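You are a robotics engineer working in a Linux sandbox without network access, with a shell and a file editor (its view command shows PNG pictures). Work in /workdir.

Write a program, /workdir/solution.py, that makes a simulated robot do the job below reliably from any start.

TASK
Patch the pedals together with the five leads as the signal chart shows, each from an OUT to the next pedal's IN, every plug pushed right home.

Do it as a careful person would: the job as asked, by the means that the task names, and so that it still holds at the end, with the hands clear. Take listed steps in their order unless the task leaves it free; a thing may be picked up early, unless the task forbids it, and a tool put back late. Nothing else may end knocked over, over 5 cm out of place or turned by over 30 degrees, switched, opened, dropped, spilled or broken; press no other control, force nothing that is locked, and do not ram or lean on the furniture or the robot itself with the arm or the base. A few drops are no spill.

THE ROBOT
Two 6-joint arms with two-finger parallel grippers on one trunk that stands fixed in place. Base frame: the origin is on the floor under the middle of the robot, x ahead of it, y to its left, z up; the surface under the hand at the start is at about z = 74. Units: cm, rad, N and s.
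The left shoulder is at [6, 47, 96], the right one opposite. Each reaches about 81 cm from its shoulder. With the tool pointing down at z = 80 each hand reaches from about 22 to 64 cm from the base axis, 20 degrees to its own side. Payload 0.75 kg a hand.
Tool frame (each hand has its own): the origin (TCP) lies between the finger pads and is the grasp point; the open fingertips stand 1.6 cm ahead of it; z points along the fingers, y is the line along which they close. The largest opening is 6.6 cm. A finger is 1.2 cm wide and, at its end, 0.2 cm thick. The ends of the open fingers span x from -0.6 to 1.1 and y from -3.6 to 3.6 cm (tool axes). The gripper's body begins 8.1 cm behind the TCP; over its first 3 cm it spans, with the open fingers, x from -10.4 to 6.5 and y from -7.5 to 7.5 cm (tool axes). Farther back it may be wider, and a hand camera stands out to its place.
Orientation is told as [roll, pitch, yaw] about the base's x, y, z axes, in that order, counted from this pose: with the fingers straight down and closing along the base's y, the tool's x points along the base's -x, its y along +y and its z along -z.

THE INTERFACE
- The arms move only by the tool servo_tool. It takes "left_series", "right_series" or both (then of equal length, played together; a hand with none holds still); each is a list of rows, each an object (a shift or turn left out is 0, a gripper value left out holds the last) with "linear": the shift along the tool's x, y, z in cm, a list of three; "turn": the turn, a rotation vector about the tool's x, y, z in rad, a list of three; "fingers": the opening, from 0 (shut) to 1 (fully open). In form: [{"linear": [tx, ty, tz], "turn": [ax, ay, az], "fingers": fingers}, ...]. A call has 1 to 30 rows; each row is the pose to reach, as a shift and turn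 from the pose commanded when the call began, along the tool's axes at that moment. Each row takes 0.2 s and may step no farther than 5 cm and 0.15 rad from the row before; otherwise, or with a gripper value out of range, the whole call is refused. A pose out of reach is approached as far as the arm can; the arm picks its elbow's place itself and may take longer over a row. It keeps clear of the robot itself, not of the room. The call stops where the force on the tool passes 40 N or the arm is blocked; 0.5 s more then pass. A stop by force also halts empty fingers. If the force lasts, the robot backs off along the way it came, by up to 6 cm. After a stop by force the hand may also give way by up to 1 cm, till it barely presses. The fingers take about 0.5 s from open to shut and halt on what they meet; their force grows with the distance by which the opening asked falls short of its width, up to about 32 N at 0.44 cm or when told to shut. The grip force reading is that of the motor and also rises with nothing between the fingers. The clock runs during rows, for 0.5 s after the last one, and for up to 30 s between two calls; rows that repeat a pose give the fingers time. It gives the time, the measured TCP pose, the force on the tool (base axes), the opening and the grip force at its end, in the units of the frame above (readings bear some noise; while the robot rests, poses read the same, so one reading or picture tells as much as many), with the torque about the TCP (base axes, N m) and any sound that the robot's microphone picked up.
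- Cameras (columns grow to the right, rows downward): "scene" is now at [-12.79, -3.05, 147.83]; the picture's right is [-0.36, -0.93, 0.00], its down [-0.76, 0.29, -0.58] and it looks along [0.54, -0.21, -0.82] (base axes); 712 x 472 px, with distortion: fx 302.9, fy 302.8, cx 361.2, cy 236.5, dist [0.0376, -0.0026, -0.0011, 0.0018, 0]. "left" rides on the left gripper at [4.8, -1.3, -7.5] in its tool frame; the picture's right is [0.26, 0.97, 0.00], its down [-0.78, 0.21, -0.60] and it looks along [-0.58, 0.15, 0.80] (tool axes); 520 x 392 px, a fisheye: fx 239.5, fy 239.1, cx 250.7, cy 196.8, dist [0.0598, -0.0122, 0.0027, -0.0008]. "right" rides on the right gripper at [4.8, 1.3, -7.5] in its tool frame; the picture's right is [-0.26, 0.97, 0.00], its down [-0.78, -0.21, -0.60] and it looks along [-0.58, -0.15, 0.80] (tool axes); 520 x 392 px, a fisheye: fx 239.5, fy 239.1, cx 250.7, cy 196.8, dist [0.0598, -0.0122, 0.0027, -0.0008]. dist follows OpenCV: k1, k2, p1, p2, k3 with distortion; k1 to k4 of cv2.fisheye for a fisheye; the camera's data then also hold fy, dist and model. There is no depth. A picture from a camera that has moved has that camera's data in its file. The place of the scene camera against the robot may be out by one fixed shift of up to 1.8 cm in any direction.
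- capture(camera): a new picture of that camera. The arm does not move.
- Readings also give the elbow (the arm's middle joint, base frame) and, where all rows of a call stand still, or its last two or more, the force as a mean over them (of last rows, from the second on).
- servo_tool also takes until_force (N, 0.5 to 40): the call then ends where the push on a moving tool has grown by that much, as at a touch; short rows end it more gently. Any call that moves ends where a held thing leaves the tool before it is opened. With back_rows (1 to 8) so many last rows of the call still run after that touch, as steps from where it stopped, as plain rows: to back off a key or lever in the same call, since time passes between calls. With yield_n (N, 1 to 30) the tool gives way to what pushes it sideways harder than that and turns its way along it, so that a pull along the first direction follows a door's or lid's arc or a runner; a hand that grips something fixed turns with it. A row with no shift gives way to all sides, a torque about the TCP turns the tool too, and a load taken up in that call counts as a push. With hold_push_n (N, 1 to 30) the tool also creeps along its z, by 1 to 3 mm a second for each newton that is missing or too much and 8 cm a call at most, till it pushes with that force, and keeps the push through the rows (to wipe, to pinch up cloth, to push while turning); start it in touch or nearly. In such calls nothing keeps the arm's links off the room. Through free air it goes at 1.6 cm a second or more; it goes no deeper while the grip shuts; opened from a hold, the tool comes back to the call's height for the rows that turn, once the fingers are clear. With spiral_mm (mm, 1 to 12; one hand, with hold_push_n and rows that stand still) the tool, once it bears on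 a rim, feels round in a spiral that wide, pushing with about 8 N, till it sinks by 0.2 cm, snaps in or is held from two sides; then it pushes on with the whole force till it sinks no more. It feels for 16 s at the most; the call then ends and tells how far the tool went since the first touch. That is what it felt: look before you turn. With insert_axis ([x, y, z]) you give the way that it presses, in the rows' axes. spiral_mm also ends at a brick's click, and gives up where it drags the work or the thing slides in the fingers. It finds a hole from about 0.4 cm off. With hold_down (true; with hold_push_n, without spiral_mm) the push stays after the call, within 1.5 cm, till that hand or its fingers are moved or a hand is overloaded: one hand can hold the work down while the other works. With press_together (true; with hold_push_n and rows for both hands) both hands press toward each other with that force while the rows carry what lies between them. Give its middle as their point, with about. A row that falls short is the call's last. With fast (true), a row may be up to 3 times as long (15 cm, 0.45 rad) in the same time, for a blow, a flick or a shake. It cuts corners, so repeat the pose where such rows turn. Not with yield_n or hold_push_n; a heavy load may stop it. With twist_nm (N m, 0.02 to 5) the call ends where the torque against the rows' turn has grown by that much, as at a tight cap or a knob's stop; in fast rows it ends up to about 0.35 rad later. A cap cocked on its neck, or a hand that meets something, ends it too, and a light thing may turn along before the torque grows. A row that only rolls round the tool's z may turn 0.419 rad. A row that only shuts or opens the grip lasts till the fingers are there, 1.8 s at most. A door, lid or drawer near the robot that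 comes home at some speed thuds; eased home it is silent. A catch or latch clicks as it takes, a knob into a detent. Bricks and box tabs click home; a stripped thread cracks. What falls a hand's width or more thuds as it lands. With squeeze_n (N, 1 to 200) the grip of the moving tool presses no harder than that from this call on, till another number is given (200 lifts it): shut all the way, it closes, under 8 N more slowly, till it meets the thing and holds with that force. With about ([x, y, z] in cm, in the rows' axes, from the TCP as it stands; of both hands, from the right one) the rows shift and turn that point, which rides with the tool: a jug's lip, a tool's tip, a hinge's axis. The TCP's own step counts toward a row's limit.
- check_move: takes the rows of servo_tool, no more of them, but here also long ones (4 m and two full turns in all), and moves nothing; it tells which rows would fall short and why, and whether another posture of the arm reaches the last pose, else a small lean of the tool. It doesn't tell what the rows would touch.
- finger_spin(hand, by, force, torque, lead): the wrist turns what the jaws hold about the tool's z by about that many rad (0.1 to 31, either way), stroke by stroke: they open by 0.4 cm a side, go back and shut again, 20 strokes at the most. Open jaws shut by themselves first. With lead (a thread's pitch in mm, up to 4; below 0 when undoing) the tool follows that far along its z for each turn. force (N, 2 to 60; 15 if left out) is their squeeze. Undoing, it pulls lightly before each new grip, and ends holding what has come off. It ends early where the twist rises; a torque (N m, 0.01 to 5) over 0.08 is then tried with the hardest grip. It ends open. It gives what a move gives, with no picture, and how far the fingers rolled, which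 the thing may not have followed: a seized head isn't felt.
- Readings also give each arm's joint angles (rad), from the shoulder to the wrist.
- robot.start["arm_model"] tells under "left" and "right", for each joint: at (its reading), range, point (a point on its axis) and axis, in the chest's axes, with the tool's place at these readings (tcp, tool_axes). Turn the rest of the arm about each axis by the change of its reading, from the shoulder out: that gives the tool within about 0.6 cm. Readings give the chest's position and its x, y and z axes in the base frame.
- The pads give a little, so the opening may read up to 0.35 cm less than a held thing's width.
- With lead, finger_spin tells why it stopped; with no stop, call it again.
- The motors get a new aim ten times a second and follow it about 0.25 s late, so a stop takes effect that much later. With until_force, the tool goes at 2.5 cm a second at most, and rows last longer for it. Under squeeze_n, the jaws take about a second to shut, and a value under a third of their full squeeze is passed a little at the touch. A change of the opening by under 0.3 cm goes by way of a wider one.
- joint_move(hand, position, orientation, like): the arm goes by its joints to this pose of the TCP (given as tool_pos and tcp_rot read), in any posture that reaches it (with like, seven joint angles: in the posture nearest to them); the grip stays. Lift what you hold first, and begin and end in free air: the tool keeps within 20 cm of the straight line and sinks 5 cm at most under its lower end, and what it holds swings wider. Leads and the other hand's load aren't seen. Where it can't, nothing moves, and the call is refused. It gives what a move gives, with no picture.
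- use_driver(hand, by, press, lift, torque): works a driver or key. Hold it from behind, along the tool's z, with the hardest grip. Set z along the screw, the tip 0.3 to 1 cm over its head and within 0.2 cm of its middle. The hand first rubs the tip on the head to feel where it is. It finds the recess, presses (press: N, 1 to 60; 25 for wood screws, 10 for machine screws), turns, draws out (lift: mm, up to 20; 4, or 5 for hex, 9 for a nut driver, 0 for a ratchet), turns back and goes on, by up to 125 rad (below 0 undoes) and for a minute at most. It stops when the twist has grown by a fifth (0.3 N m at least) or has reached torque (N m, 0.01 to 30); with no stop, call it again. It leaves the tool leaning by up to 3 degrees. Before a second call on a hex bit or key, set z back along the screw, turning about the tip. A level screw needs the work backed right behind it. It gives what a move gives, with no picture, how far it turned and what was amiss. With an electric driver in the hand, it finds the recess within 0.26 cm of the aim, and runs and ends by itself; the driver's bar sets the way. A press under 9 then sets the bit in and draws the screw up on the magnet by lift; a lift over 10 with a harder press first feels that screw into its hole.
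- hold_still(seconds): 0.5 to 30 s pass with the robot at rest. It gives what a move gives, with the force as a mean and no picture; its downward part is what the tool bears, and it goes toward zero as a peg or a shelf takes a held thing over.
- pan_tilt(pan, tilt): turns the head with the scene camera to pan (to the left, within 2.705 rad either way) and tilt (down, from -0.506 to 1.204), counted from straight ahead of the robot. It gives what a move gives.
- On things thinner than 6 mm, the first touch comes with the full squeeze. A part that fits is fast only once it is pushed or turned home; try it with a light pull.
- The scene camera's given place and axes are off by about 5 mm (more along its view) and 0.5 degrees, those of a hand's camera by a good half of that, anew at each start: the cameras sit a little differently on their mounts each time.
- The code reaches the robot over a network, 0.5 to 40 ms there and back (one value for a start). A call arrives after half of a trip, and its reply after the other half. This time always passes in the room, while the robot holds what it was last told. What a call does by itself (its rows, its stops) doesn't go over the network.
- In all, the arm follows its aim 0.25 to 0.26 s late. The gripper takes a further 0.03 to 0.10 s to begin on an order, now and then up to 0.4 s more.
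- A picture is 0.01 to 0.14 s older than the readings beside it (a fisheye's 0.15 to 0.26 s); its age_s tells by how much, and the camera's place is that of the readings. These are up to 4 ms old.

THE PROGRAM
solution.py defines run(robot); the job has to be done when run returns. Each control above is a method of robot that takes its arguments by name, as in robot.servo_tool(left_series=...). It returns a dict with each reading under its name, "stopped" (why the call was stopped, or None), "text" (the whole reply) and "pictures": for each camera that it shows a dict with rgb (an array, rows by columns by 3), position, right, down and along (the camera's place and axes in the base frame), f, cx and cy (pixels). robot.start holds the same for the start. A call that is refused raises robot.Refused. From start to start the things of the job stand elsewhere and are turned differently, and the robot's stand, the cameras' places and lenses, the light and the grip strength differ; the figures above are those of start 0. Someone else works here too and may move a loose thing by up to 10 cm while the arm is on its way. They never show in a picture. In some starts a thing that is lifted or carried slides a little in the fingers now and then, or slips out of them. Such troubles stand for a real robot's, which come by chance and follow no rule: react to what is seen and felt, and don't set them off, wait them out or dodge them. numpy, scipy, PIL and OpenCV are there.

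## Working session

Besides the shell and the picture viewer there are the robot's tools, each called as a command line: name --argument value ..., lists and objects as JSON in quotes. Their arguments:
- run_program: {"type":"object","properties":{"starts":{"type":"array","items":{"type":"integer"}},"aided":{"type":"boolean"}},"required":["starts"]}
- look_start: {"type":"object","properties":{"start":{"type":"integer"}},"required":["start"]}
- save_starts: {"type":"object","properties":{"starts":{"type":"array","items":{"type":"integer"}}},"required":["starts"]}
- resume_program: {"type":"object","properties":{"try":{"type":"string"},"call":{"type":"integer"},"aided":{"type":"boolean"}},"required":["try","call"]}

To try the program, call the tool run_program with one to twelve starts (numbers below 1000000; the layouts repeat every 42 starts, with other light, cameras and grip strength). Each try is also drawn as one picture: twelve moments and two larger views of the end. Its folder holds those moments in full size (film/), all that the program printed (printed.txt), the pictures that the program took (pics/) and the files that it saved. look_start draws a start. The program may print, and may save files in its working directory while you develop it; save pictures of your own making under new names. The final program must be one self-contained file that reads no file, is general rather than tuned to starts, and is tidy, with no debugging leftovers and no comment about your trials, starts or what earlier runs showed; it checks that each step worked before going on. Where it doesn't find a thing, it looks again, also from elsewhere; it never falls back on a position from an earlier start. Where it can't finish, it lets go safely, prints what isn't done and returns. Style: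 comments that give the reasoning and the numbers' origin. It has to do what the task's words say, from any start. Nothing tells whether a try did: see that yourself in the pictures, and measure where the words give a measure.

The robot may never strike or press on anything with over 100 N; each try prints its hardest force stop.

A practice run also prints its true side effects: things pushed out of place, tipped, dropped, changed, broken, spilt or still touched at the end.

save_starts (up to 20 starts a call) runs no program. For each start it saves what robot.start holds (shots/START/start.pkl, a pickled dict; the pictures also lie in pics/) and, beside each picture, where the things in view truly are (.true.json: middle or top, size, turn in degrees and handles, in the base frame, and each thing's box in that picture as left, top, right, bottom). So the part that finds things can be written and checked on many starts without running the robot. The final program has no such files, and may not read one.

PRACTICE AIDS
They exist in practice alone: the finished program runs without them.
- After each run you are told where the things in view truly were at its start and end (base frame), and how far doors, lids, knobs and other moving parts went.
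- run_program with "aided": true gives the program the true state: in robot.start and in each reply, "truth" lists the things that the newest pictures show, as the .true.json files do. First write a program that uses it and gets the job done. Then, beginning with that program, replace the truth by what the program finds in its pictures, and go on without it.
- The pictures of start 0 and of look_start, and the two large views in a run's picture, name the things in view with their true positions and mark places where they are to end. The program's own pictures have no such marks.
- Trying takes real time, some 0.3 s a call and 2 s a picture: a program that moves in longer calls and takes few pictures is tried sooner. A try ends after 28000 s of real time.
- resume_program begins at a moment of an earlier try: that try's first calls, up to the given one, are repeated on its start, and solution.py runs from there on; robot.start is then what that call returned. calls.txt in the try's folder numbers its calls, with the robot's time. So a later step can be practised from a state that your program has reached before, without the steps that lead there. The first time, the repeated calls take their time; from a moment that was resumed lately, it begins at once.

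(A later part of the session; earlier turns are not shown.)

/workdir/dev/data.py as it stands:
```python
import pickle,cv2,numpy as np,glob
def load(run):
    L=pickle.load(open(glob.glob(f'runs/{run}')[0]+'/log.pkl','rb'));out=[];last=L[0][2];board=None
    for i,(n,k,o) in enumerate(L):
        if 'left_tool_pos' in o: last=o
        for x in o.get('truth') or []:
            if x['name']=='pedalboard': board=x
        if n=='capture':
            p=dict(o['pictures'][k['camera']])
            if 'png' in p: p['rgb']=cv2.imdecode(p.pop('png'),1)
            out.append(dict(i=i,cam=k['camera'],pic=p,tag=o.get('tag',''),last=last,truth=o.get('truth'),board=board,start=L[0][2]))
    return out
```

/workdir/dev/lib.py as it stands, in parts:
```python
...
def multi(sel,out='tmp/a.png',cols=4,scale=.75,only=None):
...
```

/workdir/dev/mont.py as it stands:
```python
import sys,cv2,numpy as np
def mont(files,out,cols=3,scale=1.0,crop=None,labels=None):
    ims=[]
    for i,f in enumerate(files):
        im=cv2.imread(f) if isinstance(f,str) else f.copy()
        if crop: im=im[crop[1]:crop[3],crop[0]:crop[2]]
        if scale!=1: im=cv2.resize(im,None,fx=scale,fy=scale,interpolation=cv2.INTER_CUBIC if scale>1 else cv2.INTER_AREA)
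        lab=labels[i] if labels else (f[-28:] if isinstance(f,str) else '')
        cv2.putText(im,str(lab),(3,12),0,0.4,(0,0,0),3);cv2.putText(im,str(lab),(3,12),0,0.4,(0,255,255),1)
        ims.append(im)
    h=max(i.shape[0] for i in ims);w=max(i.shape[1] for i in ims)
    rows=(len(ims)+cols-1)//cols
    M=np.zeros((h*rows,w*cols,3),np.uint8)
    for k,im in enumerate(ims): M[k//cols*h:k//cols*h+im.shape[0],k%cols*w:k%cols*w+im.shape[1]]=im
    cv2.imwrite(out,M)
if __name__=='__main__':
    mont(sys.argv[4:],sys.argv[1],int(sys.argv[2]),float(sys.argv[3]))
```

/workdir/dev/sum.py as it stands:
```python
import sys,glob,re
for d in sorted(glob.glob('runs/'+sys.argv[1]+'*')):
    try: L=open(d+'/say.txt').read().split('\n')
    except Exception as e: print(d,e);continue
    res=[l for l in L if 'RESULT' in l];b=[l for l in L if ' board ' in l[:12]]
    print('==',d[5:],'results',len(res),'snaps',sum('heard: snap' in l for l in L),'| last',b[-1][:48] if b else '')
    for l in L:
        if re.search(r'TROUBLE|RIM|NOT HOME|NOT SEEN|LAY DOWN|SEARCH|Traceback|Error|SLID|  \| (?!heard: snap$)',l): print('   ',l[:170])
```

run_program --starts '[43,88,96,67,73,162,165,166,134,141,144,145]' --aided true

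```text
start 43: the program ran to its end; ended at 815 s after 526 calls; force stops 2, the hardest at 40 N; side effects: none; picture: runs/021_start43/film.png
truly, at the start (base frame, cm): red patch lead middle [20.5, 34.1, 74.3]; red plug middle [31.3, 39.6, 74.6], turned -75.0 degrees; red plug middle [32.6, 34.6, 74.6], turned -75.0 degrees; yellow patch lead middle [25.0, 24.5, 74.3]; yellow plug middle [37.0, 24.1, 74.6], turned -104.0 degrees; yellow plug middle [35.8, 19.1, 74.6], turned -104.0 degrees; blue patch lead middle [22.2, 3.2, 74.5]; blue plug middle [31.7, 10.6, 74.6], turned -64.0 degrees; blue plug middle [33.9, 5.9, 74.6], turned -64.0 degrees; white patch lead middle [19.9, 0.4, 74.4]; white plug middle [31.9, 0.9, 74.6], turned -98.0 degrees; white plug middle [31.1, -4.3, 74.6], turned -101.0 degrees; green patch lead middle [24.8, -20.2, 74.3]; green plug middle [33.6, -11.9, 74.6], turned -59.0 degrees; green plug middle [36.3, -16.4, 74.6], turned -59.0 degrees; pedalboard middle [49.6, 11.5, 78.5], turned -92.0 degrees
truly, at the end (base frame, cm): red patch lead middle [32.6, 26.0, 77.0]; red plug middle [44.0, 32.9, 78.6], turned -92.0 degrees; red plug middle [43.4, 18.2, 78.6], turned -92.0 degrees; yellow patch lead middle [32.4, 21.3, 76.5]; yellow plug middle [43.7, 27.3, 78.6], turned -92.0 degrees; yellow plug middle [43.2, 14.6, 78.6], turned -93.0 degrees; blue patch lead middle [32.3, 16.9, 76.8]; blue plug middle [43.6, 23.8, 78.6], turned -92.0 degrees; blue plug middle [43.0, 9.0, 78.6], turned -93.0 degrees; white patch lead middle [31.7, -1.5, 76.5]; white plug middle [42.8, 5.4, 78.6], turned -92.0 degrees; white plug middle [42.2, -9.4, 78.6], turned -93.0 degrees; green patch lead middle [31.1, -6.1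, 77.2]; green plug middle [42.6, -0.2, 78.6], turned -92.0 degrees; green plug middle [42.1, -13.0, 78.6], turned -93.0 degrees; valve holder middle [36.5, -75.4, 75.3], turned -90.0 degrees
All five leads are patched, and every plug was seen right home.
0 troubles

start 88: the program ran to its end; ended at 830 s after 533 calls; force stops 1, the hardest at 40 N; side effects: none; picture: runs/021_start88/film.png
truly, at the start (base frame, cm): red patch lead middle [25.2, 16.1, 74.3]; red plug middle [36.4, 20.6, 74.6], turned -80.0 degrees; red plug middle [37.3, 15.5, 74.6], turned -80.0 degrees; yellow patch lead middle [21.7, 7.9, 74.3]; yellow plug middle [33.2, 11.6, 74.6], turned -85.0 degrees; yellow plug middle [33.6, 6.4, 74.6], turned -85.0 degrees; blue patch lead middle [23.4, -9.4, 74.4]; blue plug middle [33.1, -3.6, 74.6], turned -78.0 degrees; blue plug middle [36.0, -8.1, 74.6], turned -73.0 degrees; white patch lead middle [22.1, -12.7, 74.5]; white plug middle [33.5, -16.2, 74.7], turned -120.0 degrees; white plug middle [31.4, -20.3, 74.6], turned -118.0 degrees; green patch lead middle [33.5, -41.9, 74.3]; green plug middle [42.8, -34.3, 74.6], turned -63.0 degrees; green plug middle [45.2, -38.9, 74.6], turned -63.0 degrees; pedalboard middle [50.9, -1.3, 78.5], turned -91.0 degrees
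truly, at the end (base frame, cm): red patch lead middle [34.7, 12.2, 77.2]; red plug middle [44.6, 5.2, 78.6], turned -91.0 degrees; red plug middle [44.8, 19.9, 78.6], turned -90.0 degrees; yellow patch lead middle [34.1, 10.2, 76.7]; yellow plug middle [44.7, 14.4, 78.6], turned -91.0 degrees; yellow plug middle [44.6, 1.6, 78.6], turned -91.0 degrees; blue patch lead middle [33.7, 3.3, 77.2]; blue plug middle [44.7, 10.8, 78.6], turned -91.0 degrees; blue plug middle [44.5, -4.0, 78.6], turned -91.0 degrees; white patch lead middle [33.4, -14.9, 76.7]; white plug middle [44.5, -7.6, 78.6], turned -90.0 degrees; white plug middle [44.3, -22.4, 78.6], turned -91.0 degrees; green patch lead middle [33.0, -19.5, 77.1]; green plug middle [44.4, -13.2, 78.6], turned -91.0 degrees; green plug middle [44.2, -26.0, 78.6], turned -91.0 degrees; scrap tray middle [31.5, 75.3, 75.5], turned -90.0 degrees
All five leads are patched, and every plug was seen right home.
1 troubles

start 96: the program ran to its end; ended at 785 s after 498 calls; force stops 0; side effects: none; picture: runs/021_start96/film.png
truly, at the start (base frame, cm): red patch lead middle [23.5, 17.8, 74.3]; red plug middle [33.1, 25.2, 74.6], turned -65.0 degrees; red plug middle [35.3, 20.4, 74.6], turned -65.0 degrees; yellow patch lead middle [20.5, 5.4, 74.5]; yellow plug middle [31.0, 11.6, 74.6], turned -69.0 degrees; yellow plug middle [32.2, 7.4, 74.7], turned -69.0 degrees; blue patch lead middle [23.3, 1.8, 74.3]; blue plug middle [35.6, 1.9, 74.6], turned -101.0 degrees; blue plug middle [34.1, -3.0, 74.6], turned -99.0 degrees; white patch lead middle [24.9, -12.4, 74.3]; white plug middle [36.9, -11.3, 74.6], turned -97.0 degrees; white plug middle [36.3, -16.4, 74.6], turned -97.0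 degrees; green patch lead middle [22.1, -35.6, 74.3]; green plug middle [33.3, -31.1, 74.6], turned -80.0 degrees; green plug middle [34.2, -36.3, 74.6], turned -80.0 degrees; pedalboard middle [49.6, -2.7, 78.5], turned -90.0 degrees
truly, at the end (base frame, cm): red patch lead middle [32.0, 10.9, 77.2]; red plug middle [43.1, 18.4, 78.6], turned -89.0 degrees; red plug middle [43.1, 3.7, 78.6], turned -90.0 degrees; yellow patch lead middle [32.1, 6.5, 76.4]; yellow plug middle [43.1, 12.8, 78.6], turned -90.0 degrees; yellow plug middle [43.2, 0.1, 78.6], turned -90.0 degrees; blue patch lead middle [32.1, 1.9, 76.7]; blue plug middle [43.1, 9.2, 78.6], turned -90.0 degrees; blue plug middle [43.2, -5.5, 78.6], turned -90.0 degrees; white patch lead middle [32.1, -16.6, 77.0]; white plug middle [43.2, -9.2, 78.6], turned -90.0 degrees; white plug middle [43.2, -23.9, 78.6], turned -90.0 degrees; green patch lead middle [31.9, -21.2, 77.2]; green plug middle [43.2, -14.7, 78.6], turned -90.0 degrees; green plug middle [43.2, -27.5, 78.6], turned -90.0 degrees; scrap tray middle [31.5, 75.3, 75.5], turned -90.0 degrees
All five leads are patched, and every plug was seen right home.
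0 troubles

start 67: the program ran to its end; ended at 231 s after 131 calls; force stops 0; side effects: none; picture: runs/021_start67/film.png
truly, at the start (base frame, cm): red patch lead middle [21.2, 9.9, 74.4]; red plug middle [32.9, 13.5, 74.6], turned -86.0 degrees; red plug middle [33.1, 8.1, 74.7], turned -85.0 degrees; yellow patch lead middle [30.4, 7.2, 74.3]; yellow plug middle [42.1, 10.1, 74.6], turned -89.0 degrees; yellow plug middle [42.2, 4.9, 74.6], turned -89.0 degrees; blue patch lead middle [28.4, -10.8, 74.5]; blue plug middle [37.9, -3.2, 74.6], turned -62.0 degrees; blue plug middle [40.1, -7.7, 74.7], turned -63.0 degrees; white patch lead middle [28.7, -14.4, 74.5]; white plug middle [41.4, -15.3, 74.6], turned -105.0 degrees; white plug middle [38.6, -20.4, 74.6], turned -104.0 degrees; green patch lead middle [21.2, -34.1, 74.3]; green plug middle [32.3, -29.4, 74.6], turned -79.0 degrees; green plug middle [33.3, -34.5, 74.6], turned -79.0 degrees; pedalboard middle [54.7, -1.9, 78.5], turned -88.0 degrees
truly, at the end (base frame, cm): red patch lead middle [36.3, 7.5, 78.1]; red plug middle [47.7, 13.5, 78.6], turned -88.0 degrees; red plug middle [23.7, 6.8, 74.6], turned -92.0 degrees; yellow patch lead middle [30.6, 9.8, 74.3]; yellow plug middle [42.3, 10.0, 74.6], turned -101.0 degrees; yellow plug middle [42.0, 4.8, 74.6], turned -102.0 degrees; blue patch lead middle [28.4, -10.8, 74.5]; blue plug middle [37.9, -3.2, 74.6], turned -62.0 degrees; blue plug middle [40.1, -7.7, 74.7], turned -63.0 degrees; white patch lead middle [28.7, -14.4, 74.5]; white plug middle [41.4, -15.3, 74.6], turned -105.0 degrees; white plug middle [38.6, -20.4, 74.6], turned -104.0 degrees; green patch lead middle [21.2, -34.1, 74.3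]; green plug middle [32.3, -29.4, 74.6], turned -79.0 degrees; green plug middle [33.3, -34.5, 74.6], turned -79.0 degrees; pedalboard middle [54.7, -1.9, 78.5], turned -88.0 degrees
Not done: the right arm did not get to where it was sent. Jacks without their plug: TUNER OUT, CHORUS IN, CHORUS OUT, FUZZ OUT, DRIVE IN, DRIVE OUT, ECHO IN, ECHO OUT, REVERB IN.

start 73: the program ran to its end; ended at 826 s after 511 calls; force stops 3, the hardest at 40 N; side effects: none; picture: runs/021_start73/film.png
truly, at the start (base frame, cm): red patch lead middle [35.8, 49.8, 74.3]; red plug middle [47.8, 47.9, 74.6], turned -111.0 degrees; red plug middle [45.9, 43.1, 74.6], turned -111.0 degrees; yellow patch lead middle [32.6, 16.8, 74.3]; yellow plug middle [40.5, 25.9, 74.6], turned -53.0 degrees; yellow plug middle [43.6, 21.8, 74.6], turned -53.0 degrees; blue patch lead middle [31.7, 9.8, 74.7]; blue plug middle [43.3, 13.6, 74.6], turned -90.0 degrees; blue plug middle [43.3, 8.4, 74.6], turned -89.0 degrees; white patch lead middle [25.0, 1.4, 74.3]; white plug middle [34.8, 8.4, 74.6], turned -67.0 degrees; white plug middle [36.9, 3.6, 74.6], turned -67.0 degrees; green patch lead middle [29.2, -9.8, 74.3]; green plug middle [40.5, -14.0, 74.6], turned -123.0 degrees; green plug middle [37.7, -18.4, 74.6], turned -122.0 degrees; pedalboard middle [56.2, 11.1, 78.5], turned -91.0 degrees
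truly, at the end (base frame, cm): red patch lead middle [38.9, 25.1, 76.8]; red plug middle [50.0, 32.4, 78.6], turned -90.0 degrees; red plug middle [49.8, 17.6, 78.6], turned -91.0 degrees; yellow patch lead middle [38.7, 20.6, 76.5]; yellow plug middle [49.9, 26.8, 78.6], turned -90.0 degrees; yellow plug middle [49.7, 14.0, 78.6], turned -91.0 degrees; blue patch lead middle [38.2, -7.6, 77.0]; blue plug middle [49.5, -0.8, 78.6], turned -91.0 degrees; blue plug middle [49.3, -13.6, 78.6], turned -91.0 degrees; white patch lead middle [38.6, 15.9, 77.1]; white plug middle [49.8, 23.2, 78.6], turned -90.0 degrees; white plug middle [49.7, 8.4, 78.6], turned -90.0 degrees; green patch lead middle [38.5, -2.4, 76.9]; green plug middle [49.6, 4.8, 78.6], turned -90.0 degrees; green plug middle [49.4, -10.0, 78.6], turned -91.0 degrees; valve holder middle [41.5, -70.4, 75.3], turned -90.0 degrees
All five leads are patched, and every plug was seen right home.
0 troubles

start 162: the program ran to its end; ended at 851 s after 547 calls; force stops 4, the hardest at 40 N; side effects: none; picture: runs/021_start162/film.png
truly, at the start (base frame, cm): red patch lead middle [14.3, 12.0, 74.3]; red plug middle [24.5, 18.4, 74.6], turned -70.0 degrees; red plug middle [26.3, 13.5, 74.6], turned -70.0 degrees; yellow patch lead middle [23.3, 9.3, 74.3]; yellow plug middle [35.5, 10.7, 74.6], turned -111.0 degrees; yellow plug middle [33.7, 5.9, 74.6], turned -111.0 degrees; blue patch lead middle [23.4, -2.3, 74.3]; blue plug middle [35.3, 0.0, 74.6], turned -92.0 degrees; blue plug middle [35.2, -5.2, 74.6], turned -92.0 degrees; white patch lead middle [20.6, -18.2, 74.3]; white plug middle [31.7, -13.3, 74.6], turned -78.0 degrees; white plug middle [32.7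, -18.4, 74.6], turned -78.0 degrees; green patch lead middle [22.2, -39.3, 74.3]; green plug middle [32.8, -33.6, 74.6], turned -74.0 degrees; green plug middle [34.2, -38.6, 74.6], turned -74.0 degrees; pedalboard middle [49.0, -10.2, 78.5], turned -91.0 degrees
truly, at the end (base frame, cm): red patch lead middle [34.8, 4.8, 77.1]; red plug middle [46.5, 11.4, 78.6], turned -95.0 degrees; red plug middle [45.2, -3.3, 78.6], turned -96.0 degrees; yellow patch lead middle [34.4, -1.0, 77.1]; yellow plug middle [46.0, 5.8, 78.6], turned -95.0 degrees; yellow plug middle [44.9, -6.9, 78.6], turned -96.0 degrees; blue patch lead middle [34.0, -4.2, 76.9]; blue plug middle [45.6, 2.2, 78.6], turned -95.0 degrees; blue plug middle [44.4, -12.5, 78.6], turned -95.0 degrees; white patch lead middle [32.3, -22.6, 77.2]; white plug middle [44.1, -16.1, 78.6], turned -95.0 degrees; white plug middle [42.7, -30.8, 78.6], turned -95.0 degrees; green patch lead middle [31.8, -27.0, 77.0]; green plug middle [43.6, -21.7, 78.6], turned -95.0 degrees; green plug middle [42.4, -34.4, 78.6], turned -95.0 degrees; scrap tray middle [31.5, 75.3, 75.5], turned -90.0 degrees
All five leads are patched, and every plug was seen right home.
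1 troubles

start 165: the program ran to its end; ended at 806 s after 503 calls; force stops 3, the hardest at 40 N; side effects: none; picture: runs/021_start165/film.png
truly, at the start (base frame, cm): red patch lead middle [20.3, 33.3, 74.3]; red plug middle [32.3, 31.8, 74.6], turned -110.0 degrees; red plug middle [30.6, 26.9, 74.6], turned -110.0 degrees; yellow patch lead middle [31.0, 11.9, 74.3]; yellow plug middle [42.2, 16.3, 74.6], turned -81.0 degrees; yellow plug middle [43.0, 11.2, 74.6], turned -81.0 degrees; blue patch lead middle [32.0, -2.4, 74.5]; blue plug middle [41.3, 5.4, 74.6], turned -63.0 degrees; blue plug middle [43.7, 0.8, 74.6], turned -62.0 degrees; white patch lead middle [27.7, -6.5, 74.4]; white plug middle [39.7, -5.9, 74.6], turned -100.0 degrees; white plug middle [38.9, -11.1, 74.6], turned -100.0 degrees; green patch lead middle [32.8, -28.8, 74.3]; green plug middle [41.9, -20.9, 74.6], turned -61.0 degrees; green plug middle [44.4, -25.5, 74.6], turned -61.0 degrees; pedalboard middle [56.3, 5.9, 78.5], turned -90.0 degrees
truly, at the end (base frame, cm): red patch lead middle [38.6, 19.6, 77.1]; red plug middle [49.7, 27.1, 78.6], turned -89.0 degrees; red plug middle [49.8, 12.3, 78.6], turned -90.0 degrees; yellow patch lead middle [38.7, 15.0, 76.6]; yellow plug middle [49.7, 21.5, 78.6], turned -89.0 degrees; yellow plug middle [49.8, 8.7, 78.6], turned -90.0 degrees; blue patch lead middle [38.8, 10.5, 76.8]; blue plug middle [49.7, 17.9, 78.6], turned -89.0 degrees; blue plug middle [49.9, 3.1, 78.6], turned -90.0 degrees; white patch lead middle [38.9, -7.9, 76.8]; white plug middle [49.8, -0.5, 78.6], turned -89.0 degrees; white plug middle [49.9, -15.3, 78.6], turned -90.0 degrees; green patch lead middle [38.6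, -12.5, 77.2]; green plug middle [49.8, -6.1, 78.6], turned -90.0 degrees; green plug middle [50.0, -18.9, 78.6], turned -90.0 degrees
All five leads are patched, and every plug was seen right home.
0 troubles

start 166: the program ran to its end; ended at 801 s after 504 calls; force stops 0; side effects: none; picture: runs/021_start166/film.png
truly, at the start (base frame, cm): red patch lead middle [28.6, 15.5, 74.3]; red plug middle [38.8, 22.0, 74.6], turned -70.0 degrees; red plug middle [40.6, 17.1, 74.6], turned -70.0 degrees; yellow patch lead middle [31.3, 9.1, 74.3]; yellow plug middle [42.8, 12.8, 74.6], turned -85.0 degrees; yellow plug middle [43.3, 7.6, 74.6], turned -85.0 degrees; blue patch lead middle [30.1, -12.8, 74.4]; blue plug middle [40.4, -5.9, 74.6], turned -68.0 degrees; blue plug middle [41.6, -10.6, 74.7], turned -64.0 degrees; white patch lead middle [31.0, -16.8, 74.5]; white plug middle [43.2, -18.0, 74.6], turned -109.0 degrees; white plug middle [41.0, -23.0, 74.6], turned -107.0 degrees; green patch lead middle [37.2, -45.3, 74.3]; green plug middle [46.0, -37.2, 74.6], turned -59.0 degrees; green plug middle [48.7, -41.6, 74.6], turned -59.0 degrees; pedalboard middle [56.0, -2.9, 78.5], turned -92.0 degrees
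truly, at the end (base frame, cm): red patch lead middle [39.0, 11.4, 77.1]; red plug middle [50.4, 18.5, 78.6], turned -92.0 degrees; red plug middle [49.8, 3.7, 78.6], turned -92.0 degrees; yellow patch lead middle [38.8, 6.8, 76.6]; yellow plug middle [50.1, 12.9, 78.6], turned -92.0 degrees; yellow plug middle [49.7, 0.1, 78.6], turned -93.0 degrees; blue patch lead middle [38.6, 2.5, 76.9]; blue plug middle [50.0, 9.3, 78.6], turned -92.0 degrees; blue plug middle [49.4, -5.5, 78.6], turned -92.0 degrees; white patch lead middle [38.1, -16.1, 76.6]; white plug middle [49.3, -9.1, 78.6], turned -92.0 degrees; white plug middle [48.8, -23.9, 78.6], turned -93.0 degrees; green patch lead middle [37.6, -20.7, 77.1]; green plug middle [49.1, -14.7, 78.6], turned -92.0 degrees; green plug middle [48.6, -27.5, 78.6], turned -92.0 degrees; scrap tray middle [36.5, 75.3, 75.5], turned -90.0 degrees
All five leads are patched, and every plug was seen right home.
0 troubles

start 134: the program ran to its end; ended at 987 s after 554 calls; force stops 2, the hardest at 40 N; side effects: none; picture: runs/021_start134/film.png
truly, at the start (base frame, cm): red patch lead middle [47.5, 38.7, 74.3]; red plug middle [58.2, 44.4, 74.6], turned -75.0 degrees; red plug middle [59.6, 39.3, 74.6], turned -75.0 degrees; yellow patch lead middle [35.5, 25.6, 74.3]; yellow plug middle [47.3, 23.1, 74.6], turned -114.0 degrees; yellow plug middle [45.1, 18.4, 74.6], turned -114.0 degrees; blue patch lead middle [31.4, 12.2, 74.3]; blue plug middle [43.4, 10.6, 74.6], turned -110.0 degrees; blue plug middle [41.6, 5.7, 74.6], turned -110.0 degrees; white patch lead middle [35.5, -11.7, 74.3]; white plug middle [46.2, -6.1, 74.6], turned -75.0 degrees; white plug middle [47.6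, -11.1, 74.6], turned -74.0 degrees; green patch lead middle [33.0, -26.7, 74.3]; green plug middle [42.0, -18.7, 74.6], turned -61.0 degrees; green plug middle [44.6, -23.3, 74.6], turned -60.0 degrees; pedalboard middle [60.1, 4.3, 78.5], turned -88.0 degrees
truly, at the end (base frame, cm): red patch lead middle [39.1, 21.6, 75.6]; red plug middle [43.3, 34.7, 74.7], turned -36.0 degrees; red plug middle [53.1, 19.7, 78.6], turned -88.0 degrees; yellow patch lead middle [42.2, 17.6, 76.8]; yellow plug middle [52.9, 25.3, 78.6], turned -88.0 degrees; yellow plug middle [53.4, 10.5, 78.6], turned -88.0 degrees; blue patch lead middle [42.3, 8.3, 77.2]; blue plug middle [53.2, 16.1, 78.6], turned -88.0 degrees; blue plug middle [53.7, 1.3, 78.6], turned -88.0 degrees; white patch lead middle [43.0, -10.0, 77.1]; white plug middle [53.8, -2.3, 78.6], turned -88.0 degrees; white plug middle [54.3, -17.1, 78.6], turned -88.0 degrees; green patch lead middle [42.9, -14.6, 77.2]; green plug middle [54.0, -7.9, 78.6], turned -88.0 degrees; green plug middle [54.5, -20.7, 78.6], turned -88.0 degrees; valve holder middle [46.5, -75.4, 75.3], turned -90.0 degrees
Not done: the red plug is not where it seemed to be. Jacks without their plug: CHORUS OUT.

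start 141: the program ran to its end; ended at 761 s after 490 calls; force stops 2, the hardest at 40 N; side effects: none; picture: runs/021_start141/film.png
truly, at the start (base frame, cm): red patch lead middle [31.9, 40.9, 74.3]; red plug middle [43.4, 37.2, 74.6], turned -120.0 degrees; red plug middle [40.8, 32.7, 74.6], turned -120.0 degrees; yellow patch lead middle [30.3, 18.4, 74.3]; yellow plug middle [41.2, 23.6, 74.6], turned -77.0 degrees; yellow plug middle [42.4, 18.5, 74.6], turned -77.0 degrees; blue patch lead middle [28.7, 6.6, 74.3]; blue plug middle [39.5, 12.2, 74.6], turned -75.0 degrees; blue plug middle [40.8, 7.2, 74.6], turned -75.0 degrees; white patch lead middle [29.1, -17.8, 74.3]; white plug middle [37.5, -9.1, 74.6], turned -57.0 degrees; white plug middle [40.4, -13.5, 74.6], turned -56.0 degrees; green patch lead middle [44.2, -29.4, 74.3]; green plug middle [56.1, -28.1, 74.6], turned -96.0 degrees; green plug middle [55.6, -33.3, 74.6], turned -96.0 degrees; pedalboard middle [56.6, 9.3, 78.5], turned -89.0 degrees
truly, at the end (base frame, cm): red patch lead middle [39.8, 18.2, 77.5]; red plug middle [50.1, 12.0, 78.6], turned -90.0 degrees; red plug middle [49.9, 24.7, 78.6], turned -88.0 degrees; yellow patch lead middle [39.1, 22.8, 76.5]; yellow plug middle [49.8, 30.4, 78.6], turned -89.0 degrees; yellow plug middle [50.0, 15.6, 78.6], turned -89.0 degrees; blue patch lead middle [38.9, 13.6, 77.2]; blue plug middle [49.9, 21.2, 78.6], turned -89.0 degrees; blue plug middle [50.2, 6.4, 78.6], turned -89.0 degrees; white patch lead middle [39.3, -4.7, 77.2]; white plug middle [50.2, 2.8, 78.6], turned -89.0 degrees; white plug middle [50.5, -12.0, 78.6], turned -89.0 degrees; green patch lead middle [39.1, -9.2, 77.1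]; green plug middle [50.3, -2.8, 78.6], turned -89.0 degrees; green plug middle [50.5, -15.6, 78.6], turned -90.0 degrees; valve holder middle [41.5, -80.4, 75.3], turned -90.0 degrees
All five leads are patched, and every plug was seen right home.
0 troubles

start 144: the program ran to its end; ended at 760 s after 486 calls; force stops 1, the hardest at 40 N; side effects: none; picture: runs/021_start144/film.png
truly, at the start (base frame, cm): red patch lead middle [44.7, 43.1, 74.3]; red plug middle [56.7, 41.9, 74.6], turned -108.0 degrees; red plug middle [55.1, 37.0, 74.6], turned -108.0 degrees; yellow patch lead middle [33.8, 31.1, 74.3]; yellow plug middle [45.3, 27.3, 74.6], turned -121.0 degrees; yellow plug middle [42.6, 22.8, 74.6], turned -121.0 degrees; blue patch lead middle [32.7, 10.0, 74.3]; blue plug middle [44.8, 8.6, 74.6], turned -109.0 degrees; blue plug middle [43.1, 3.7, 74.6], turned -109.0 degrees; white patch lead middle [27.2, -12.0, 74.3]; white plug middle [39.2, -10.7, 74.6], turned -96.0 degrees; white plug middle [38.7, -15.9, 74.6], turned -96.0 degrees; green patch lead middle [30.8, -30.7, 74.3]; green plug middle [41.7, -25.5, 74.6], turned -77.0 degrees; green plug middle [42.9, -30.6, 74.6], turned -77.0 degrees; pedalboard middle [56.9, 0.6, 78.5], turned -90.0 degrees
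truly, at the end (base frame, cm): red patch lead middle [39.4, 14.3, 77.1]; red plug middle [50.5, 21.8, 78.6], turned -90.0 degrees; red plug middle [50.5, 7.0, 78.6], turned -90.0 degrees; yellow patch lead middle [39.2, 9.8, 77.1]; yellow plug middle [50.5, 16.2, 78.6], turned -90.0 degrees; yellow plug middle [50.4, 3.4, 78.6], turned -91.0 degrees; blue patch lead middle [39.4, 5.3, 76.9]; blue plug middle [50.5, 12.6, 78.6], turned -90.0 degrees; blue plug middle [50.4, -2.2, 78.6], turned -91.0 degrees; white patch lead middle [39.4, -13.2, 77.1]; white plug middle [50.4, -5.8, 78.6], turned -90.0 degrees; white plug middle [50.4, -20.6, 78.6], turned -90.0 degrees; green patch lead middle [39.1, -17.6, 77.1]; green plug middle [50.4, -11.4, 78.6], turned -90.0 degrees; green plug middle [50.4, -24.2, 78.6], turned -90.0 degrees; valve holder middle [41.5, -80.4, 75.3], turned -90.0 degrees
All five leads are patched, and every plug was seen right home.
0 troubles

start 145: the program ran to its end; ended at 749 s after 483 calls; force stops 4, the hardest at 40 N; side effects: none; picture: runs/021_start145/film.png
truly, at the start (base frame, cm): red patch lead middle [44.6, 36.0, 74.3]; red plug middle [56.6, 37.8, 74.6], turned -94.0 degrees; red plug middle [56.2, 32.7, 74.6], turned -94.0 degrees; yellow patch lead middle [34.2, 20.7, 74.3]; yellow plug middle [45.9, 23.5, 74.6], turned -89.0 degrees; yellow plug middle [46.0, 18.3, 74.6], turned -89.0 degrees; blue patch lead middle [33.2, -5.1, 74.3]; blue plug middle [42.4, 2.7, 74.6], turned -62.0 degrees; blue plug middle [44.9, -1.9, 74.6], turned -62.0 degrees; white patch lead middle [33.7, -13.4, 74.3]; white plug middle [44.8, -8.7, 74.6], turned -79.0 degrees; white plug middle [45.8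, -13.8, 74.6], turned -79.0 degrees; green patch lead middle [32.2, -30.1, 74.3]; green plug middle [42.2, -23.4, 74.6], turned -68.0 degrees; green plug middle [44.1, -28.2, 74.6], turned -68.0 degrees; pedalboard middle [58.9, 0.3, 78.5], turned -89.0 degrees
truly, at the end (base frame, cm): red patch lead middle [41.0, 13.5, 77.1]; red plug middle [51.9, 21.3, 78.6], turned -89.0 degrees; red plug middle [52.3, 6.6, 78.6], turned -89.0 degrees; yellow patch lead middle [40.9, 9.0, 77.1]; yellow plug middle [52.0, 15.7, 78.6], turned -88.0 degrees; yellow plug middle [52.4, 3.0, 78.6], turned -89.0 degrees; blue patch lead middle [41.2, 4.5, 77.1]; blue plug middle [52.1, 12.1, 78.6], turned -88.0 degrees; blue plug middle [52.5, -2.6, 78.6], turned -89.0 degrees; white patch lead middle [41.6, -13.9, 77.2]; white plug middle [52.6, -6.3, 78.6], turned -88.0 degrees; white plug middle [52.9, -21.0, 78.6], turned -89.0 degrees; green patch lead middle [41.6, -18.4, 77.1]; green plug middle [52.7, -11.9, 78.6], turned -88.0 degrees; green plug middle [53.0, -24.6, 78.6], turned -89.0 degrees
All five leads are patched, and every plug was seen right home.
0 troubles
```

```bash
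cd /workdir && python3 dev/sum.py 021 | grep -v SEARCH | cut -c1-150 | head -70; grep -n SLID runs/021_*/say.txt | cut -c1-120 | head -30
```

```text
== 021_start134 results 9 snaps 9 | last 548 board 0.95 [ 0.03  0.01  0.   -0.  ] [(60.1,
    62      | stopped in row 4 (right hand): the force on the tool passed its limit at 40 N (the readings are from after the stop); the commanded pose
    374      | stopped in row 4 (left hand): the force on the tool passed its limit at 40 N (the readings are from after the stop); the commanded pose
    426 TROUBLE the red plug is not where it seemed to be
    431 TROUBLE the red plug is not where it seemed to be
    461 TROUBLE no loose red plug is to be seen
    466 TROUBLE the red plug is not where it seemed to be
    471 TROUBLE the red plug is not where it seemed to be
    476 TROUBLE the red plug is not where it seemed to be
    482 TROUBLE the red plug is not where it seemed to be
    487 TROUBLE the red plug is not where it seemed to be
    510 TROUBLE the red plug is not where it seemed to be
    541 TROUBLE no loose red plug is to be seen
    546 TROUBLE the red plug is not where it seemed to be
    551 TROUBLE the red plug is not where it seemed to be
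== 021_start141 results 10 snaps 10 | last 468 board 0.95 [ 0.05  0.01  0.   -0.  ] [(56.6,
    221   in hand -0.05 nod -0.05 score 0.68 SLID
    329      | stopped in row 4 (right hand): the force on the tool passed its limit at 40 N (the readings are from after the stop); the commanded pos
    331      | stopped in row 4 (right hand): the force on the tool passed its limit at 40 N (the readings are from after the stop); the commanded pos
== 021_start144 results 10 snaps 10 | last 464 board 0.95 [ 0.03  0.    0.   -0.  ] [(57.0,
    108      | stopped in row 4 (left hand): the force on the tool passed its limit at 40 N (the readings are from after the stop); the commanded pose
== 021_start145 results 10 snaps 10 | last 461 board 0.94 [-0.    0.01  0.   -0.  ] [(58.9,
    111      | stopped in row 4 (left hand): the force on the tool passed its limit at 40 N (the readings are from after the stop); the commanded pose
    200      | stopped in row 4 (right hand): the force on the tool passed its limit at 40 N (the readings are from after the stop); the commanded pos
    410      | stopped in row 4 (left hand): the force on the tool passed its limit at 40 N (the readings are from after the stop); the commanded pose
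    412      | stopped in row 3 (left hand): the force on the tool passed its limit at 40 N (the readings are from after the stop); the commanded pose
== 021_start162 results 10 snaps 10 | last 511 board 0.92 [ 2.12  0.32  0.   -0.07] [(51.1,
    49      | stopped in row 4 (right hand): the force on the tool passed its limit at 40 N (the readings are from after the stop); the commanded pose
    357 TROUBLE something kept the fingers from the yellow plug
    439      | stopped in row 3 (left hand): the force on the tool passed its limit at 40 N (the readings are from after the stop); the commanded pose
    440      | stopped in row 4 (left hand): the force on the tool passed its limit at 40 N (the readings are from after the stop); the commanded pose
    441      | stopped in row 4 (left hand): the force on the tool passed its limit at 40 N (the readings are from after the stop); the commanded pose
    493 NOT HOME red 1 2.675
    520 NOT HOME red 4 2.5500000000000003
== 021_start165 results 10 snaps 10 | last 481 board 0.95 [ 0.02  0.01  0.   -0.  ] [(56.4,
    114      | stopped in row 4 (left hand): the force on the tool passed its limit at 40 N (the readings are from after the stop); the commanded pose
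    428      | stopped in row 4 (right hand): the force on the tool passed its limit at 40 N (the readings are from after the stop); the commanded pos
    430      | heard: snap | stopped in row 3 (right hand): the force on the tool passed its limit at 40 N (the readings are from after the stop); the
== 021_start166 results 10 snaps 10 | last 482 board 0.95 [0.01 0.   0.   0.  ] [(56.1, -2.
== 021_start43 results 10 snaps 10 | last 504 board 0.94 [ 0.01 -0.02  0.    0.  ] [(49.6,
    55   in hand -0.10 nod -0.07 score 0.60 SLID
    57   TARGET RING NOT SEEN
    102   in hand -0.08 nod -0.10 score 0.47 SLID
    369   in hand 0.00 nod -0.07 score 0.69 SLID
    380 RIM
    391 RIM
    393   in hand -0.03 nod 0.06 score 0.73 SLID
    409      | stopped in row 4 (left hand): the force on the tool passed its limit at 40 N (the readings are from after the stop); the commanded pose
    411      | stopped in row 3 (left hand): the force on the tool passed its limit at 40 N (the readings are from after the stop); the commanded pose
== 021_start67 results 1 snaps 1 | last 87 board 0.95 [-0.02 -0.01  0.    0.  ] [(54.7, 
    105 TROUBLE the fingers shut to 0.0 cm on the red plug
    107 TROUBLE the right arm did not get to where it was sent
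    109 TROUBLE the right arm did not get to where it was sent
    111 TROUBLE the right arm did not get to where it was sent
    113 TROUBLE the right arm did not get to where it was sent
    115 TROUBLE the right arm did not get to where it was sent
    117 TROUBLE the right arm did not get to where it was sent
    119 TROUBLE the right arm did not get to where it was sent
    121 TROUBLE the right arm did not get to where it was sent
    123 TROUBLE the right arm did not get to where it was sent
    125 TROUBLE the right arm did not get to where it was sent
    127 TROUBLE the right arm did not get to where it was sent
== 021_start73 results 10 snaps 10 | last 489 board 0.95 [-0.    0.01  0.   -0.  ] [(56.2,
    70      | stopped in row 4 (right hand): the force on the tool passed its limit at 40 N (the readings are from after the stop); the commanded pose
    71      | stopped in row 4 (right hand): the force on the tool passed its limit at 40 N (the readings are from after the stop); the commanded pose
    73      | stopped in row 3 (right hand): the force on the tool passed its limit at 40 N (the readings are from after the stop); the commanded pose
    95   in hand 0.00 nod -0.05 score 0.63 SLID
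== 021_start88 results 10 snaps 10 | last 511 board 0.94 [ 0.08  0.03  0.   -0.  ] [(51.0,
    215      | heard: snap | stopped in row 4 (left hand): the force on the tool passed its limit at 40 N (the readings are from after the stop); the 
    460 LAY DOWN red [34.15 18.53 74.65  0.8 ]
runs/021_start141/say.txt:255:221   in hand -0.05 nod -0.05 score 0.68 SLID
runs/021_start43/say.txt:49:55   in hand -0.10 nod -0.07 score 0.60 SLID
runs/021_start43/say.txt:108:102   in hand -0.08 nod -0.10 score 0.47 SLID
runs/021_start43/say.txt:419:369   in hand 0.00 nod -0.07 score 0.69 SLID
runs/021_start43/say.txt:448:393   in hand -0.03 nod 0.06 score 0.73 SLID
runs/021_start73/say.txt:106:95   in hand 0.00 nod -0.05 score 0.63 SLID
runs/021_start88/say.txt:535:484   in hand -0.08 nod -0.11 score 0.54 SLID
```

```bash
cd /workdir && cat dev/lib.py | head -120; cat dev/show.sh; ls runs/021_start67
```

```text
import glob,sys,pickle,json,time
sys.path.insert(0,'/workdir/dev')
for f in sorted(glob.glob('/workdir/src/*.py')): exec(compile(open(f).read(),f,'exec'))
from mont import mont
from data import load
np.set_printoptions(linewidth=220,suppress=True,precision=2)
def true_board(T):
    pb=next((x for x in T if x['name']=='pedalboard'),None)
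    if pb is None: return None
    a=np.radians(pb['yaw']+90);c=np.array(pb['centre'])-6*ahead(a);return np.r_[c[:2],78.6,a]
def true_plugs(T,lead): return [np.r_[x['centre'],np.radians(x['yaw']+90)] for x in T if x['name']==lead+' plug']
def shot(s,c):
    st=pickle.load(open(f'/workdir/shots/{s}/start.pkl','rb'))
    return st['pictures'][c],json.load(open(glob.glob(f'/workdir/shots/{s}/pics/*{c}.true.json')[0]))['things'],st
say=lambda *a:None
class FakeJob:pass
def unpack(o):
    for p in (o.get('pictures') or {}).values():
        if 'png' in p: p['rgb']=cv2.imdecode(p.pop('png'),1)
    return o
def to_frame(tb,b,q):
    "true pose -> frame in which the board stands at b"
    l=Board(tb,None).local(q[:3]);return np.r_[laid(b,l[None])[0,0],q[3]-tb[3]+b[3]]
def replay(run,i):
    "a Job with calibrated arms as at call i"
    L=pickle.load(open(f'/workdir/runs/{run}/log.pkl','rb'))
    class R: start=unpack(L[0][2])
    J=Job(R)
    import re
    for l in open(f'/workdir/runs/{run}/say.txt'):
        if ' calibrated ' in l and int(l.split()[0])<=i:
            a=J.arms[0 if 'left' in l else 1];v=[np.array(x.split(),float) for x in re.findall(r'\[(.*?)\]',l)]
            a.joint_error,a.base_error,a.camera_shift=np.radians(v[0]),v[1],v[2]
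    J.reply=next(o for n,k,o in L[i::-1] if 'left_tool_pos' in o)
    return J,L
def noted(L,i):
    o=unpack(L[i][2]);p=list(o['pictures'].values())[0];v=View(p);n=o['notes'][0];v.eye,v.axes=n['eye'],n['axes']
    if 'mask' in n: v.image[...,3]=np.unpackbits(n['mask']).reshape(v.image.shape[:2])
    return v,n
def strip(run,idx,out='tmp/a.png',cols=3,scale=.9,crop=None):
    L=pickle.load(open(f'/workdir/runs/{run}/log.pkl','rb'));ims=[];lab=[]
    for i in idx:
        if L[i][0]!='capture': continue
        v,n=noted(L,i);im=v.lens['rgb'][...,::-1].copy()
        if n['tag']=='scene': im=cv2.resize(im[180:311,270:444],(520,392),interpolation=cv2.INTER_CUBIC)
        ims.append(im);lab.append(f"{i} {n['tag']}")
    mont(ims,out,cols,scale,crop,labels=lab)
def multi(sel,out='tmp/a.png',cols=4,scale=.75,only=None):
    ims=[];lab=[]
    for run,idx in sel:
        L=pickle.load(open(f'/workdir/runs/{run}/log.pkl','rb'))
        for i in idx:
            if i>=len(L) or L[i][0]!='capture' or 'notes' not in L[i][2]: continue
            if only and not L[i][2]['notes'][0]['tag'].startswith(only): continue
            v,n=noted(L,i);im=v.lens['rgb'][...,::-1].copy()
            if n['tag']=='scene': im=cv2.resize(im[170:334,240:458],(520,392),interpolation=cv2.INTER_CUBIC)
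            ims.append(im);lab.append(f"{run[9:]}:{i} {n['tag']}")
    mont(ims,out,cols,scale,None,labels=lab)
# run first last [width]
awk -v a=$2 -v b=$3 '$1>=a && $1<=b' runs/$1/say.txt | grep -v " seen " | sed 's/the force on the tool passed its limit.*/FORCE/' | cut -c1-${4:-200}
calls.txt
film
film.png
log.pkl
pics
printed.txt
say.txt
solution.py
```

```bash
cd /workdir && awk '$1>=84 && $1<=111' runs/021_start67/say.txt | cut -c1-330; python3 -c "
exec(open('dev/lib.py').read())
multi([('021_start67',range(87,106)),('021_start134',range(420,432))],cols=3,scale=.9)"
```

```text
84 left to [43.  14.9 86.8] err [ 0.11 -0.01  0.14] rot [-0.  -0.1  0.2] dq [-1.  0. -5. -0.  4.  1.] way [ 1 -1  1  1  1 -1] c [  1. -11.  -5.  -5.  -4.   4.] w [ 2. 18.  9.  2.  5.  2.] F [ 15. -13.  -4.] 
85   rings [0, 1, 3, 4, 5] [2] moved [-0.16 -0.    0.    0.01]
85   seat 2 [ 0.08 -0.08  0.    0.  ] 0.71 TRUE d 3.04 l 0.03 v -0.06 yaw 0 tilt 91
85 RESULT red 2
86 left to [ 33.  44. 100.] err [0.1  0.2  0.05] rot [ 0.1 -0.5 -0.1] dq [-6. -3.  1. -2. -6. -6.] way [-1 -1  1  1  1 -1] c [ 7. -7. -8. -5. -0. 10.] w [ 1. 17.  9.  2.  6.  2.] F [12. -4.  2.] 
87 board 0.95 [-0.02 -0.01  0.    0.  ] [(54.7, -1.9, 78.5, 2.0, 0)]
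87   seen blue [36.02 -1.94 74.65  0.47] 0.99
87   seen blue [38.2  -6.49 74.65  0.47] 0.98
87   seen green [ 30.34 -28.36  74.65   0.18] 0.98
87   seen white [ 39.51 -14.09  74.65  -0.25] 0.98
87   seen green [ 31.32 -33.5   74.65   0.18] 0.97
87   seen white [ 36.77 -19.26  74.65  -0.24] 0.97
88 left to [40.2 12.7 89.1] err [-0.18  0.07 -0.18] rot [ 0.7 -0.   0. ] dq [  5.   0.   5. -10.   1.   8.] way [ 1  1 -1  1  1  1] c [  2.  -9. -10.   2.  -3.   1.] w [ 1. 17.  9.  3.  5.  2.] F [-18.  14.  -2.] 
89   seen blue [35.68 -1.87 74.65  0.46] 1.01
89   seen yellow [39.87  6.2  74.65 -0.17] 0.87
89   seen yellow [40.2  11.45 74.65 -0.17] 0.87
89 SEARCH [-8.   9.2  0. ] ['blue', 'yellow']
90 left to [32.3  9.5 89. ] err [ 0.2  -0.03 -0.02] rot [-0.4 -0.2  0.1] dq [-3. -0. -0.  1. -7. -4.] way [ 1  1 -1  1  1  1] c [ 4. -9. -9. -0.  0.  3.] w [ 2. 17.  9.  3.  6.  2.] F [-8.  9.  0.] 
91   seen yellow [39.8   6.27 74.65 -0.16] 0.86
91   seen yellow [40.12 11.52 74.65 -0.16] 0.82
91   seen red [21.58  8.97 74.65  2.91] 0.77
91 SEARCH [-19.    9.2   0. ] ['yellow', 'red']
92 left to [ 33.  44. 100.] err [ 0.13 -0.15  0.1 ] rot [-0.5  0.6 -0.3] dq [ -3.  10. -14.  11.  13. -11.] way [-1 -1  1 -1 -1 -1] c [  8. -14.  -1.  -5.  -6.  13.] w [ 1. 18. 11.  4.  7.  2.] F [13. -2.  3.] 
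92 choose [(3.8, 'right', array([18., -9., 20.]))]
93 right to [23.   8.4 83.5] err [-0.05 -0.05  0.04] rot [-0.4 -0.3 -0.5] dq [ 3. -4.  5. -9. -3. 15.] way [ 1  1  1  1 -1 -1] c [  0. -13. -12.  -1.   5.  -1.] w [ 1. 18.  7.  7.  6.  3.] F [2. 4. 5.] 
94   hover [21.36  9.3  74.65  2.93] 0.78
96 right to [22.8  8.8 77.7] err [-0.04 -0.1  -0.13] rot [-0.3  0.2  0.1] dq [-0.  3. -2. -0.  5. -0.] way [ 1  1  1  1 -1 -1] c [  0. -15. -12.  -1.   3.  -0.] w [ 1. 18.  7.  7.  6.  3.] F [-2. -4.  4.] 
98   low [21.43  8.12 74.65  3.15] 0.71 grip -1.2 1.6 0.26
99 right to [22.6  7.9 77.4] err [ 0.    0.02 -0.  ] rot [-0.2 -0.4  0.4] dq [ 3.  1. -4. -9.  3.  0.] way [-1  1 -1 -1  1 -1] c [  0. -16.  -8.   5.   0.  -0.] w [ 1. 18.  4.  2.  4.  3.] F [-0.  0.  4.] 
100 right to [22.6  7.9 76.9] err [0.03 0.1  0.22] rot [ 0.1 -0.4  0.2] dq [ 2. -4. -1. -5. -0.  1.] way [-1  1  1  1 -1 -1] c [  0. -16.  -8.   5.   0.  -0.] w [ 1. 18.  4.  2.  4.  3.] F [3. 6. 6.] 
101 right to [22.6  7.9 76.7] err [0.03 0.11 0.39] rot [ 0.3 -0.4  0.1] dq [ 2. -9.  2. -4. -1.  2.] way [-1  1  1  1 -1  0] c [  0. -16.  -8.   5.   0.  -0.] w [ 1. 18.  4.  2.  4.  3.] F [2. 1. 7.] 
102 right to [22.6  7.9 76.4] err [0.04 0.21 0.68] rot [ 0.6 -0.1  0.1] dq [ -0. -10.  -3.   3.   5.  -1.] way [-1  1 -1  1 -1 -1] c [  0. -16.  -8.   5.   0.  -0.] w [ 1. 18.  4.  2.  4.  3.] F [ -6. -14.  11.] 
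103   touch 1.22 usual 0.40
105 TROUBLE the fingers shut to 0.0 cm on the red plug
107 TROUBLE the right arm did not get to where it was sent
109 TROUBLE the right arm did not get to where it was sent
111 TROUBLE the right arm did not get to where it was sent
```

```bash
cd /workdir && awk '$1>=415 && $1<=470' runs/021_start134/say.txt | grep -v " to \[" | cut -c1-200
```

```text
415   push 10 depth 2.91 off [ 0.1  -0.18] rot [-0.4  0.2  0.5] [-27.  13.   0.] TRUE d 2.74 l 0.05 v -0.16 yaw 0 tilt 91
416      | heard: snap
416   push 10 depth 3.12 off [ 0.08 -0.17] rot [-0.2  0.3  0.6] [-35.  16.   3.] TRUE d 3.04 l 0.03 v -0.06 yaw 0 tilt 91
417   push 10 depth 3.13 off [ 0.08 -0.17] rot [-0.3  0.4  0.6] [-28.  12.   5.] TRUE d 3.04 l 0.03 v -0.06 yaw 0 tilt 91
421   rings [0, 5] [1, 2, 3, 4] moved [0.02 0.06 0.   0.01]
421   seat 2 [ 0.05 -0.18 -0.03  0.  ] 0.59 TRUE d 3.04 l 0.03 v -0.06 yaw 0 tilt 91
421 RESULT red 2
423 board 0.95 [ 0.03  0.01  0.   -0.  ] [(60.1, 4.3, 78.5, 2.0, 0)]
423   seen red [44.45 33.99 74.65  0.9 ] 0.75
423 choose [(1.6, 'left', array([ 25.,   0., -10.]))]
425   hover [42.45 31.89 74.65  1.26] 0.41
426 TROUBLE the red plug is not where it seemed to be
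428 board 0.95 [ 0.03  0.01  0.   -0.  ] [(60.1, 4.3, 78.5, 2.0, 0)]
428   seen red [44.45 33.99 74.65  0.9 ] 0.61
428 choose [(1.6, 'left', array([ 25.,   0., -10.]))]
430   hover [42.45 31.49 74.65  1.23] 0.37
431 TROUBLE the red plug is not where it seemed to be
433 board 0.95 [ 0.03  0.01  0.   -0.  ] [(60.1, 4.3, 78.5, 2.0, 0)]
435 SEARCH [-8.   9.2  0. ] []
437 SEARCH [-19.    9.2   0. ] []
440 SEARCH [-8.  -4.8  0. ] []
443 SEARCH [-8.  23.2  0. ] []
446 SEARCH [-19.   -4.8   0. ] []
449 SEARCH [-19.   23.2   0. ] []
452 SEARCH [ -8.  -18.8   0. ] []
455 SEARCH [-8.  37.2  0. ] []
458 SEARCH [-19.  -18.8   0. ] []
461 SEARCH [-19.   37.2   0. ] []
461 TROUBLE no loose red plug is to be seen
463 board 0.95 [ 0.03  0.01  0.   -0.  ] [(60.1, 4.3, 78.5, 2.0, 0)]
463   seen red [44.5  34.04 74.65  0.9 ] 0.74
463 choose [(1.6, 'left', array([ 25.,   0., -10.]))]
465   hover [45.55 33.84 74.65  0.79] 0.35
466 TROUBLE the red plug is not where it seemed to be
468 board 0.95 [ 0.03  0.01  0.   -0.  ] [(60.1, 4.3, 78.5, 2.0, 0)]
468   seen red [44.45 33.99 74.65  0.9 ] 0.61
468 choose [(1.6, 'left', array([ 25.,   0., -10.]))]
470   hover [42.   32.21 74.65  1.49] 0.39
```

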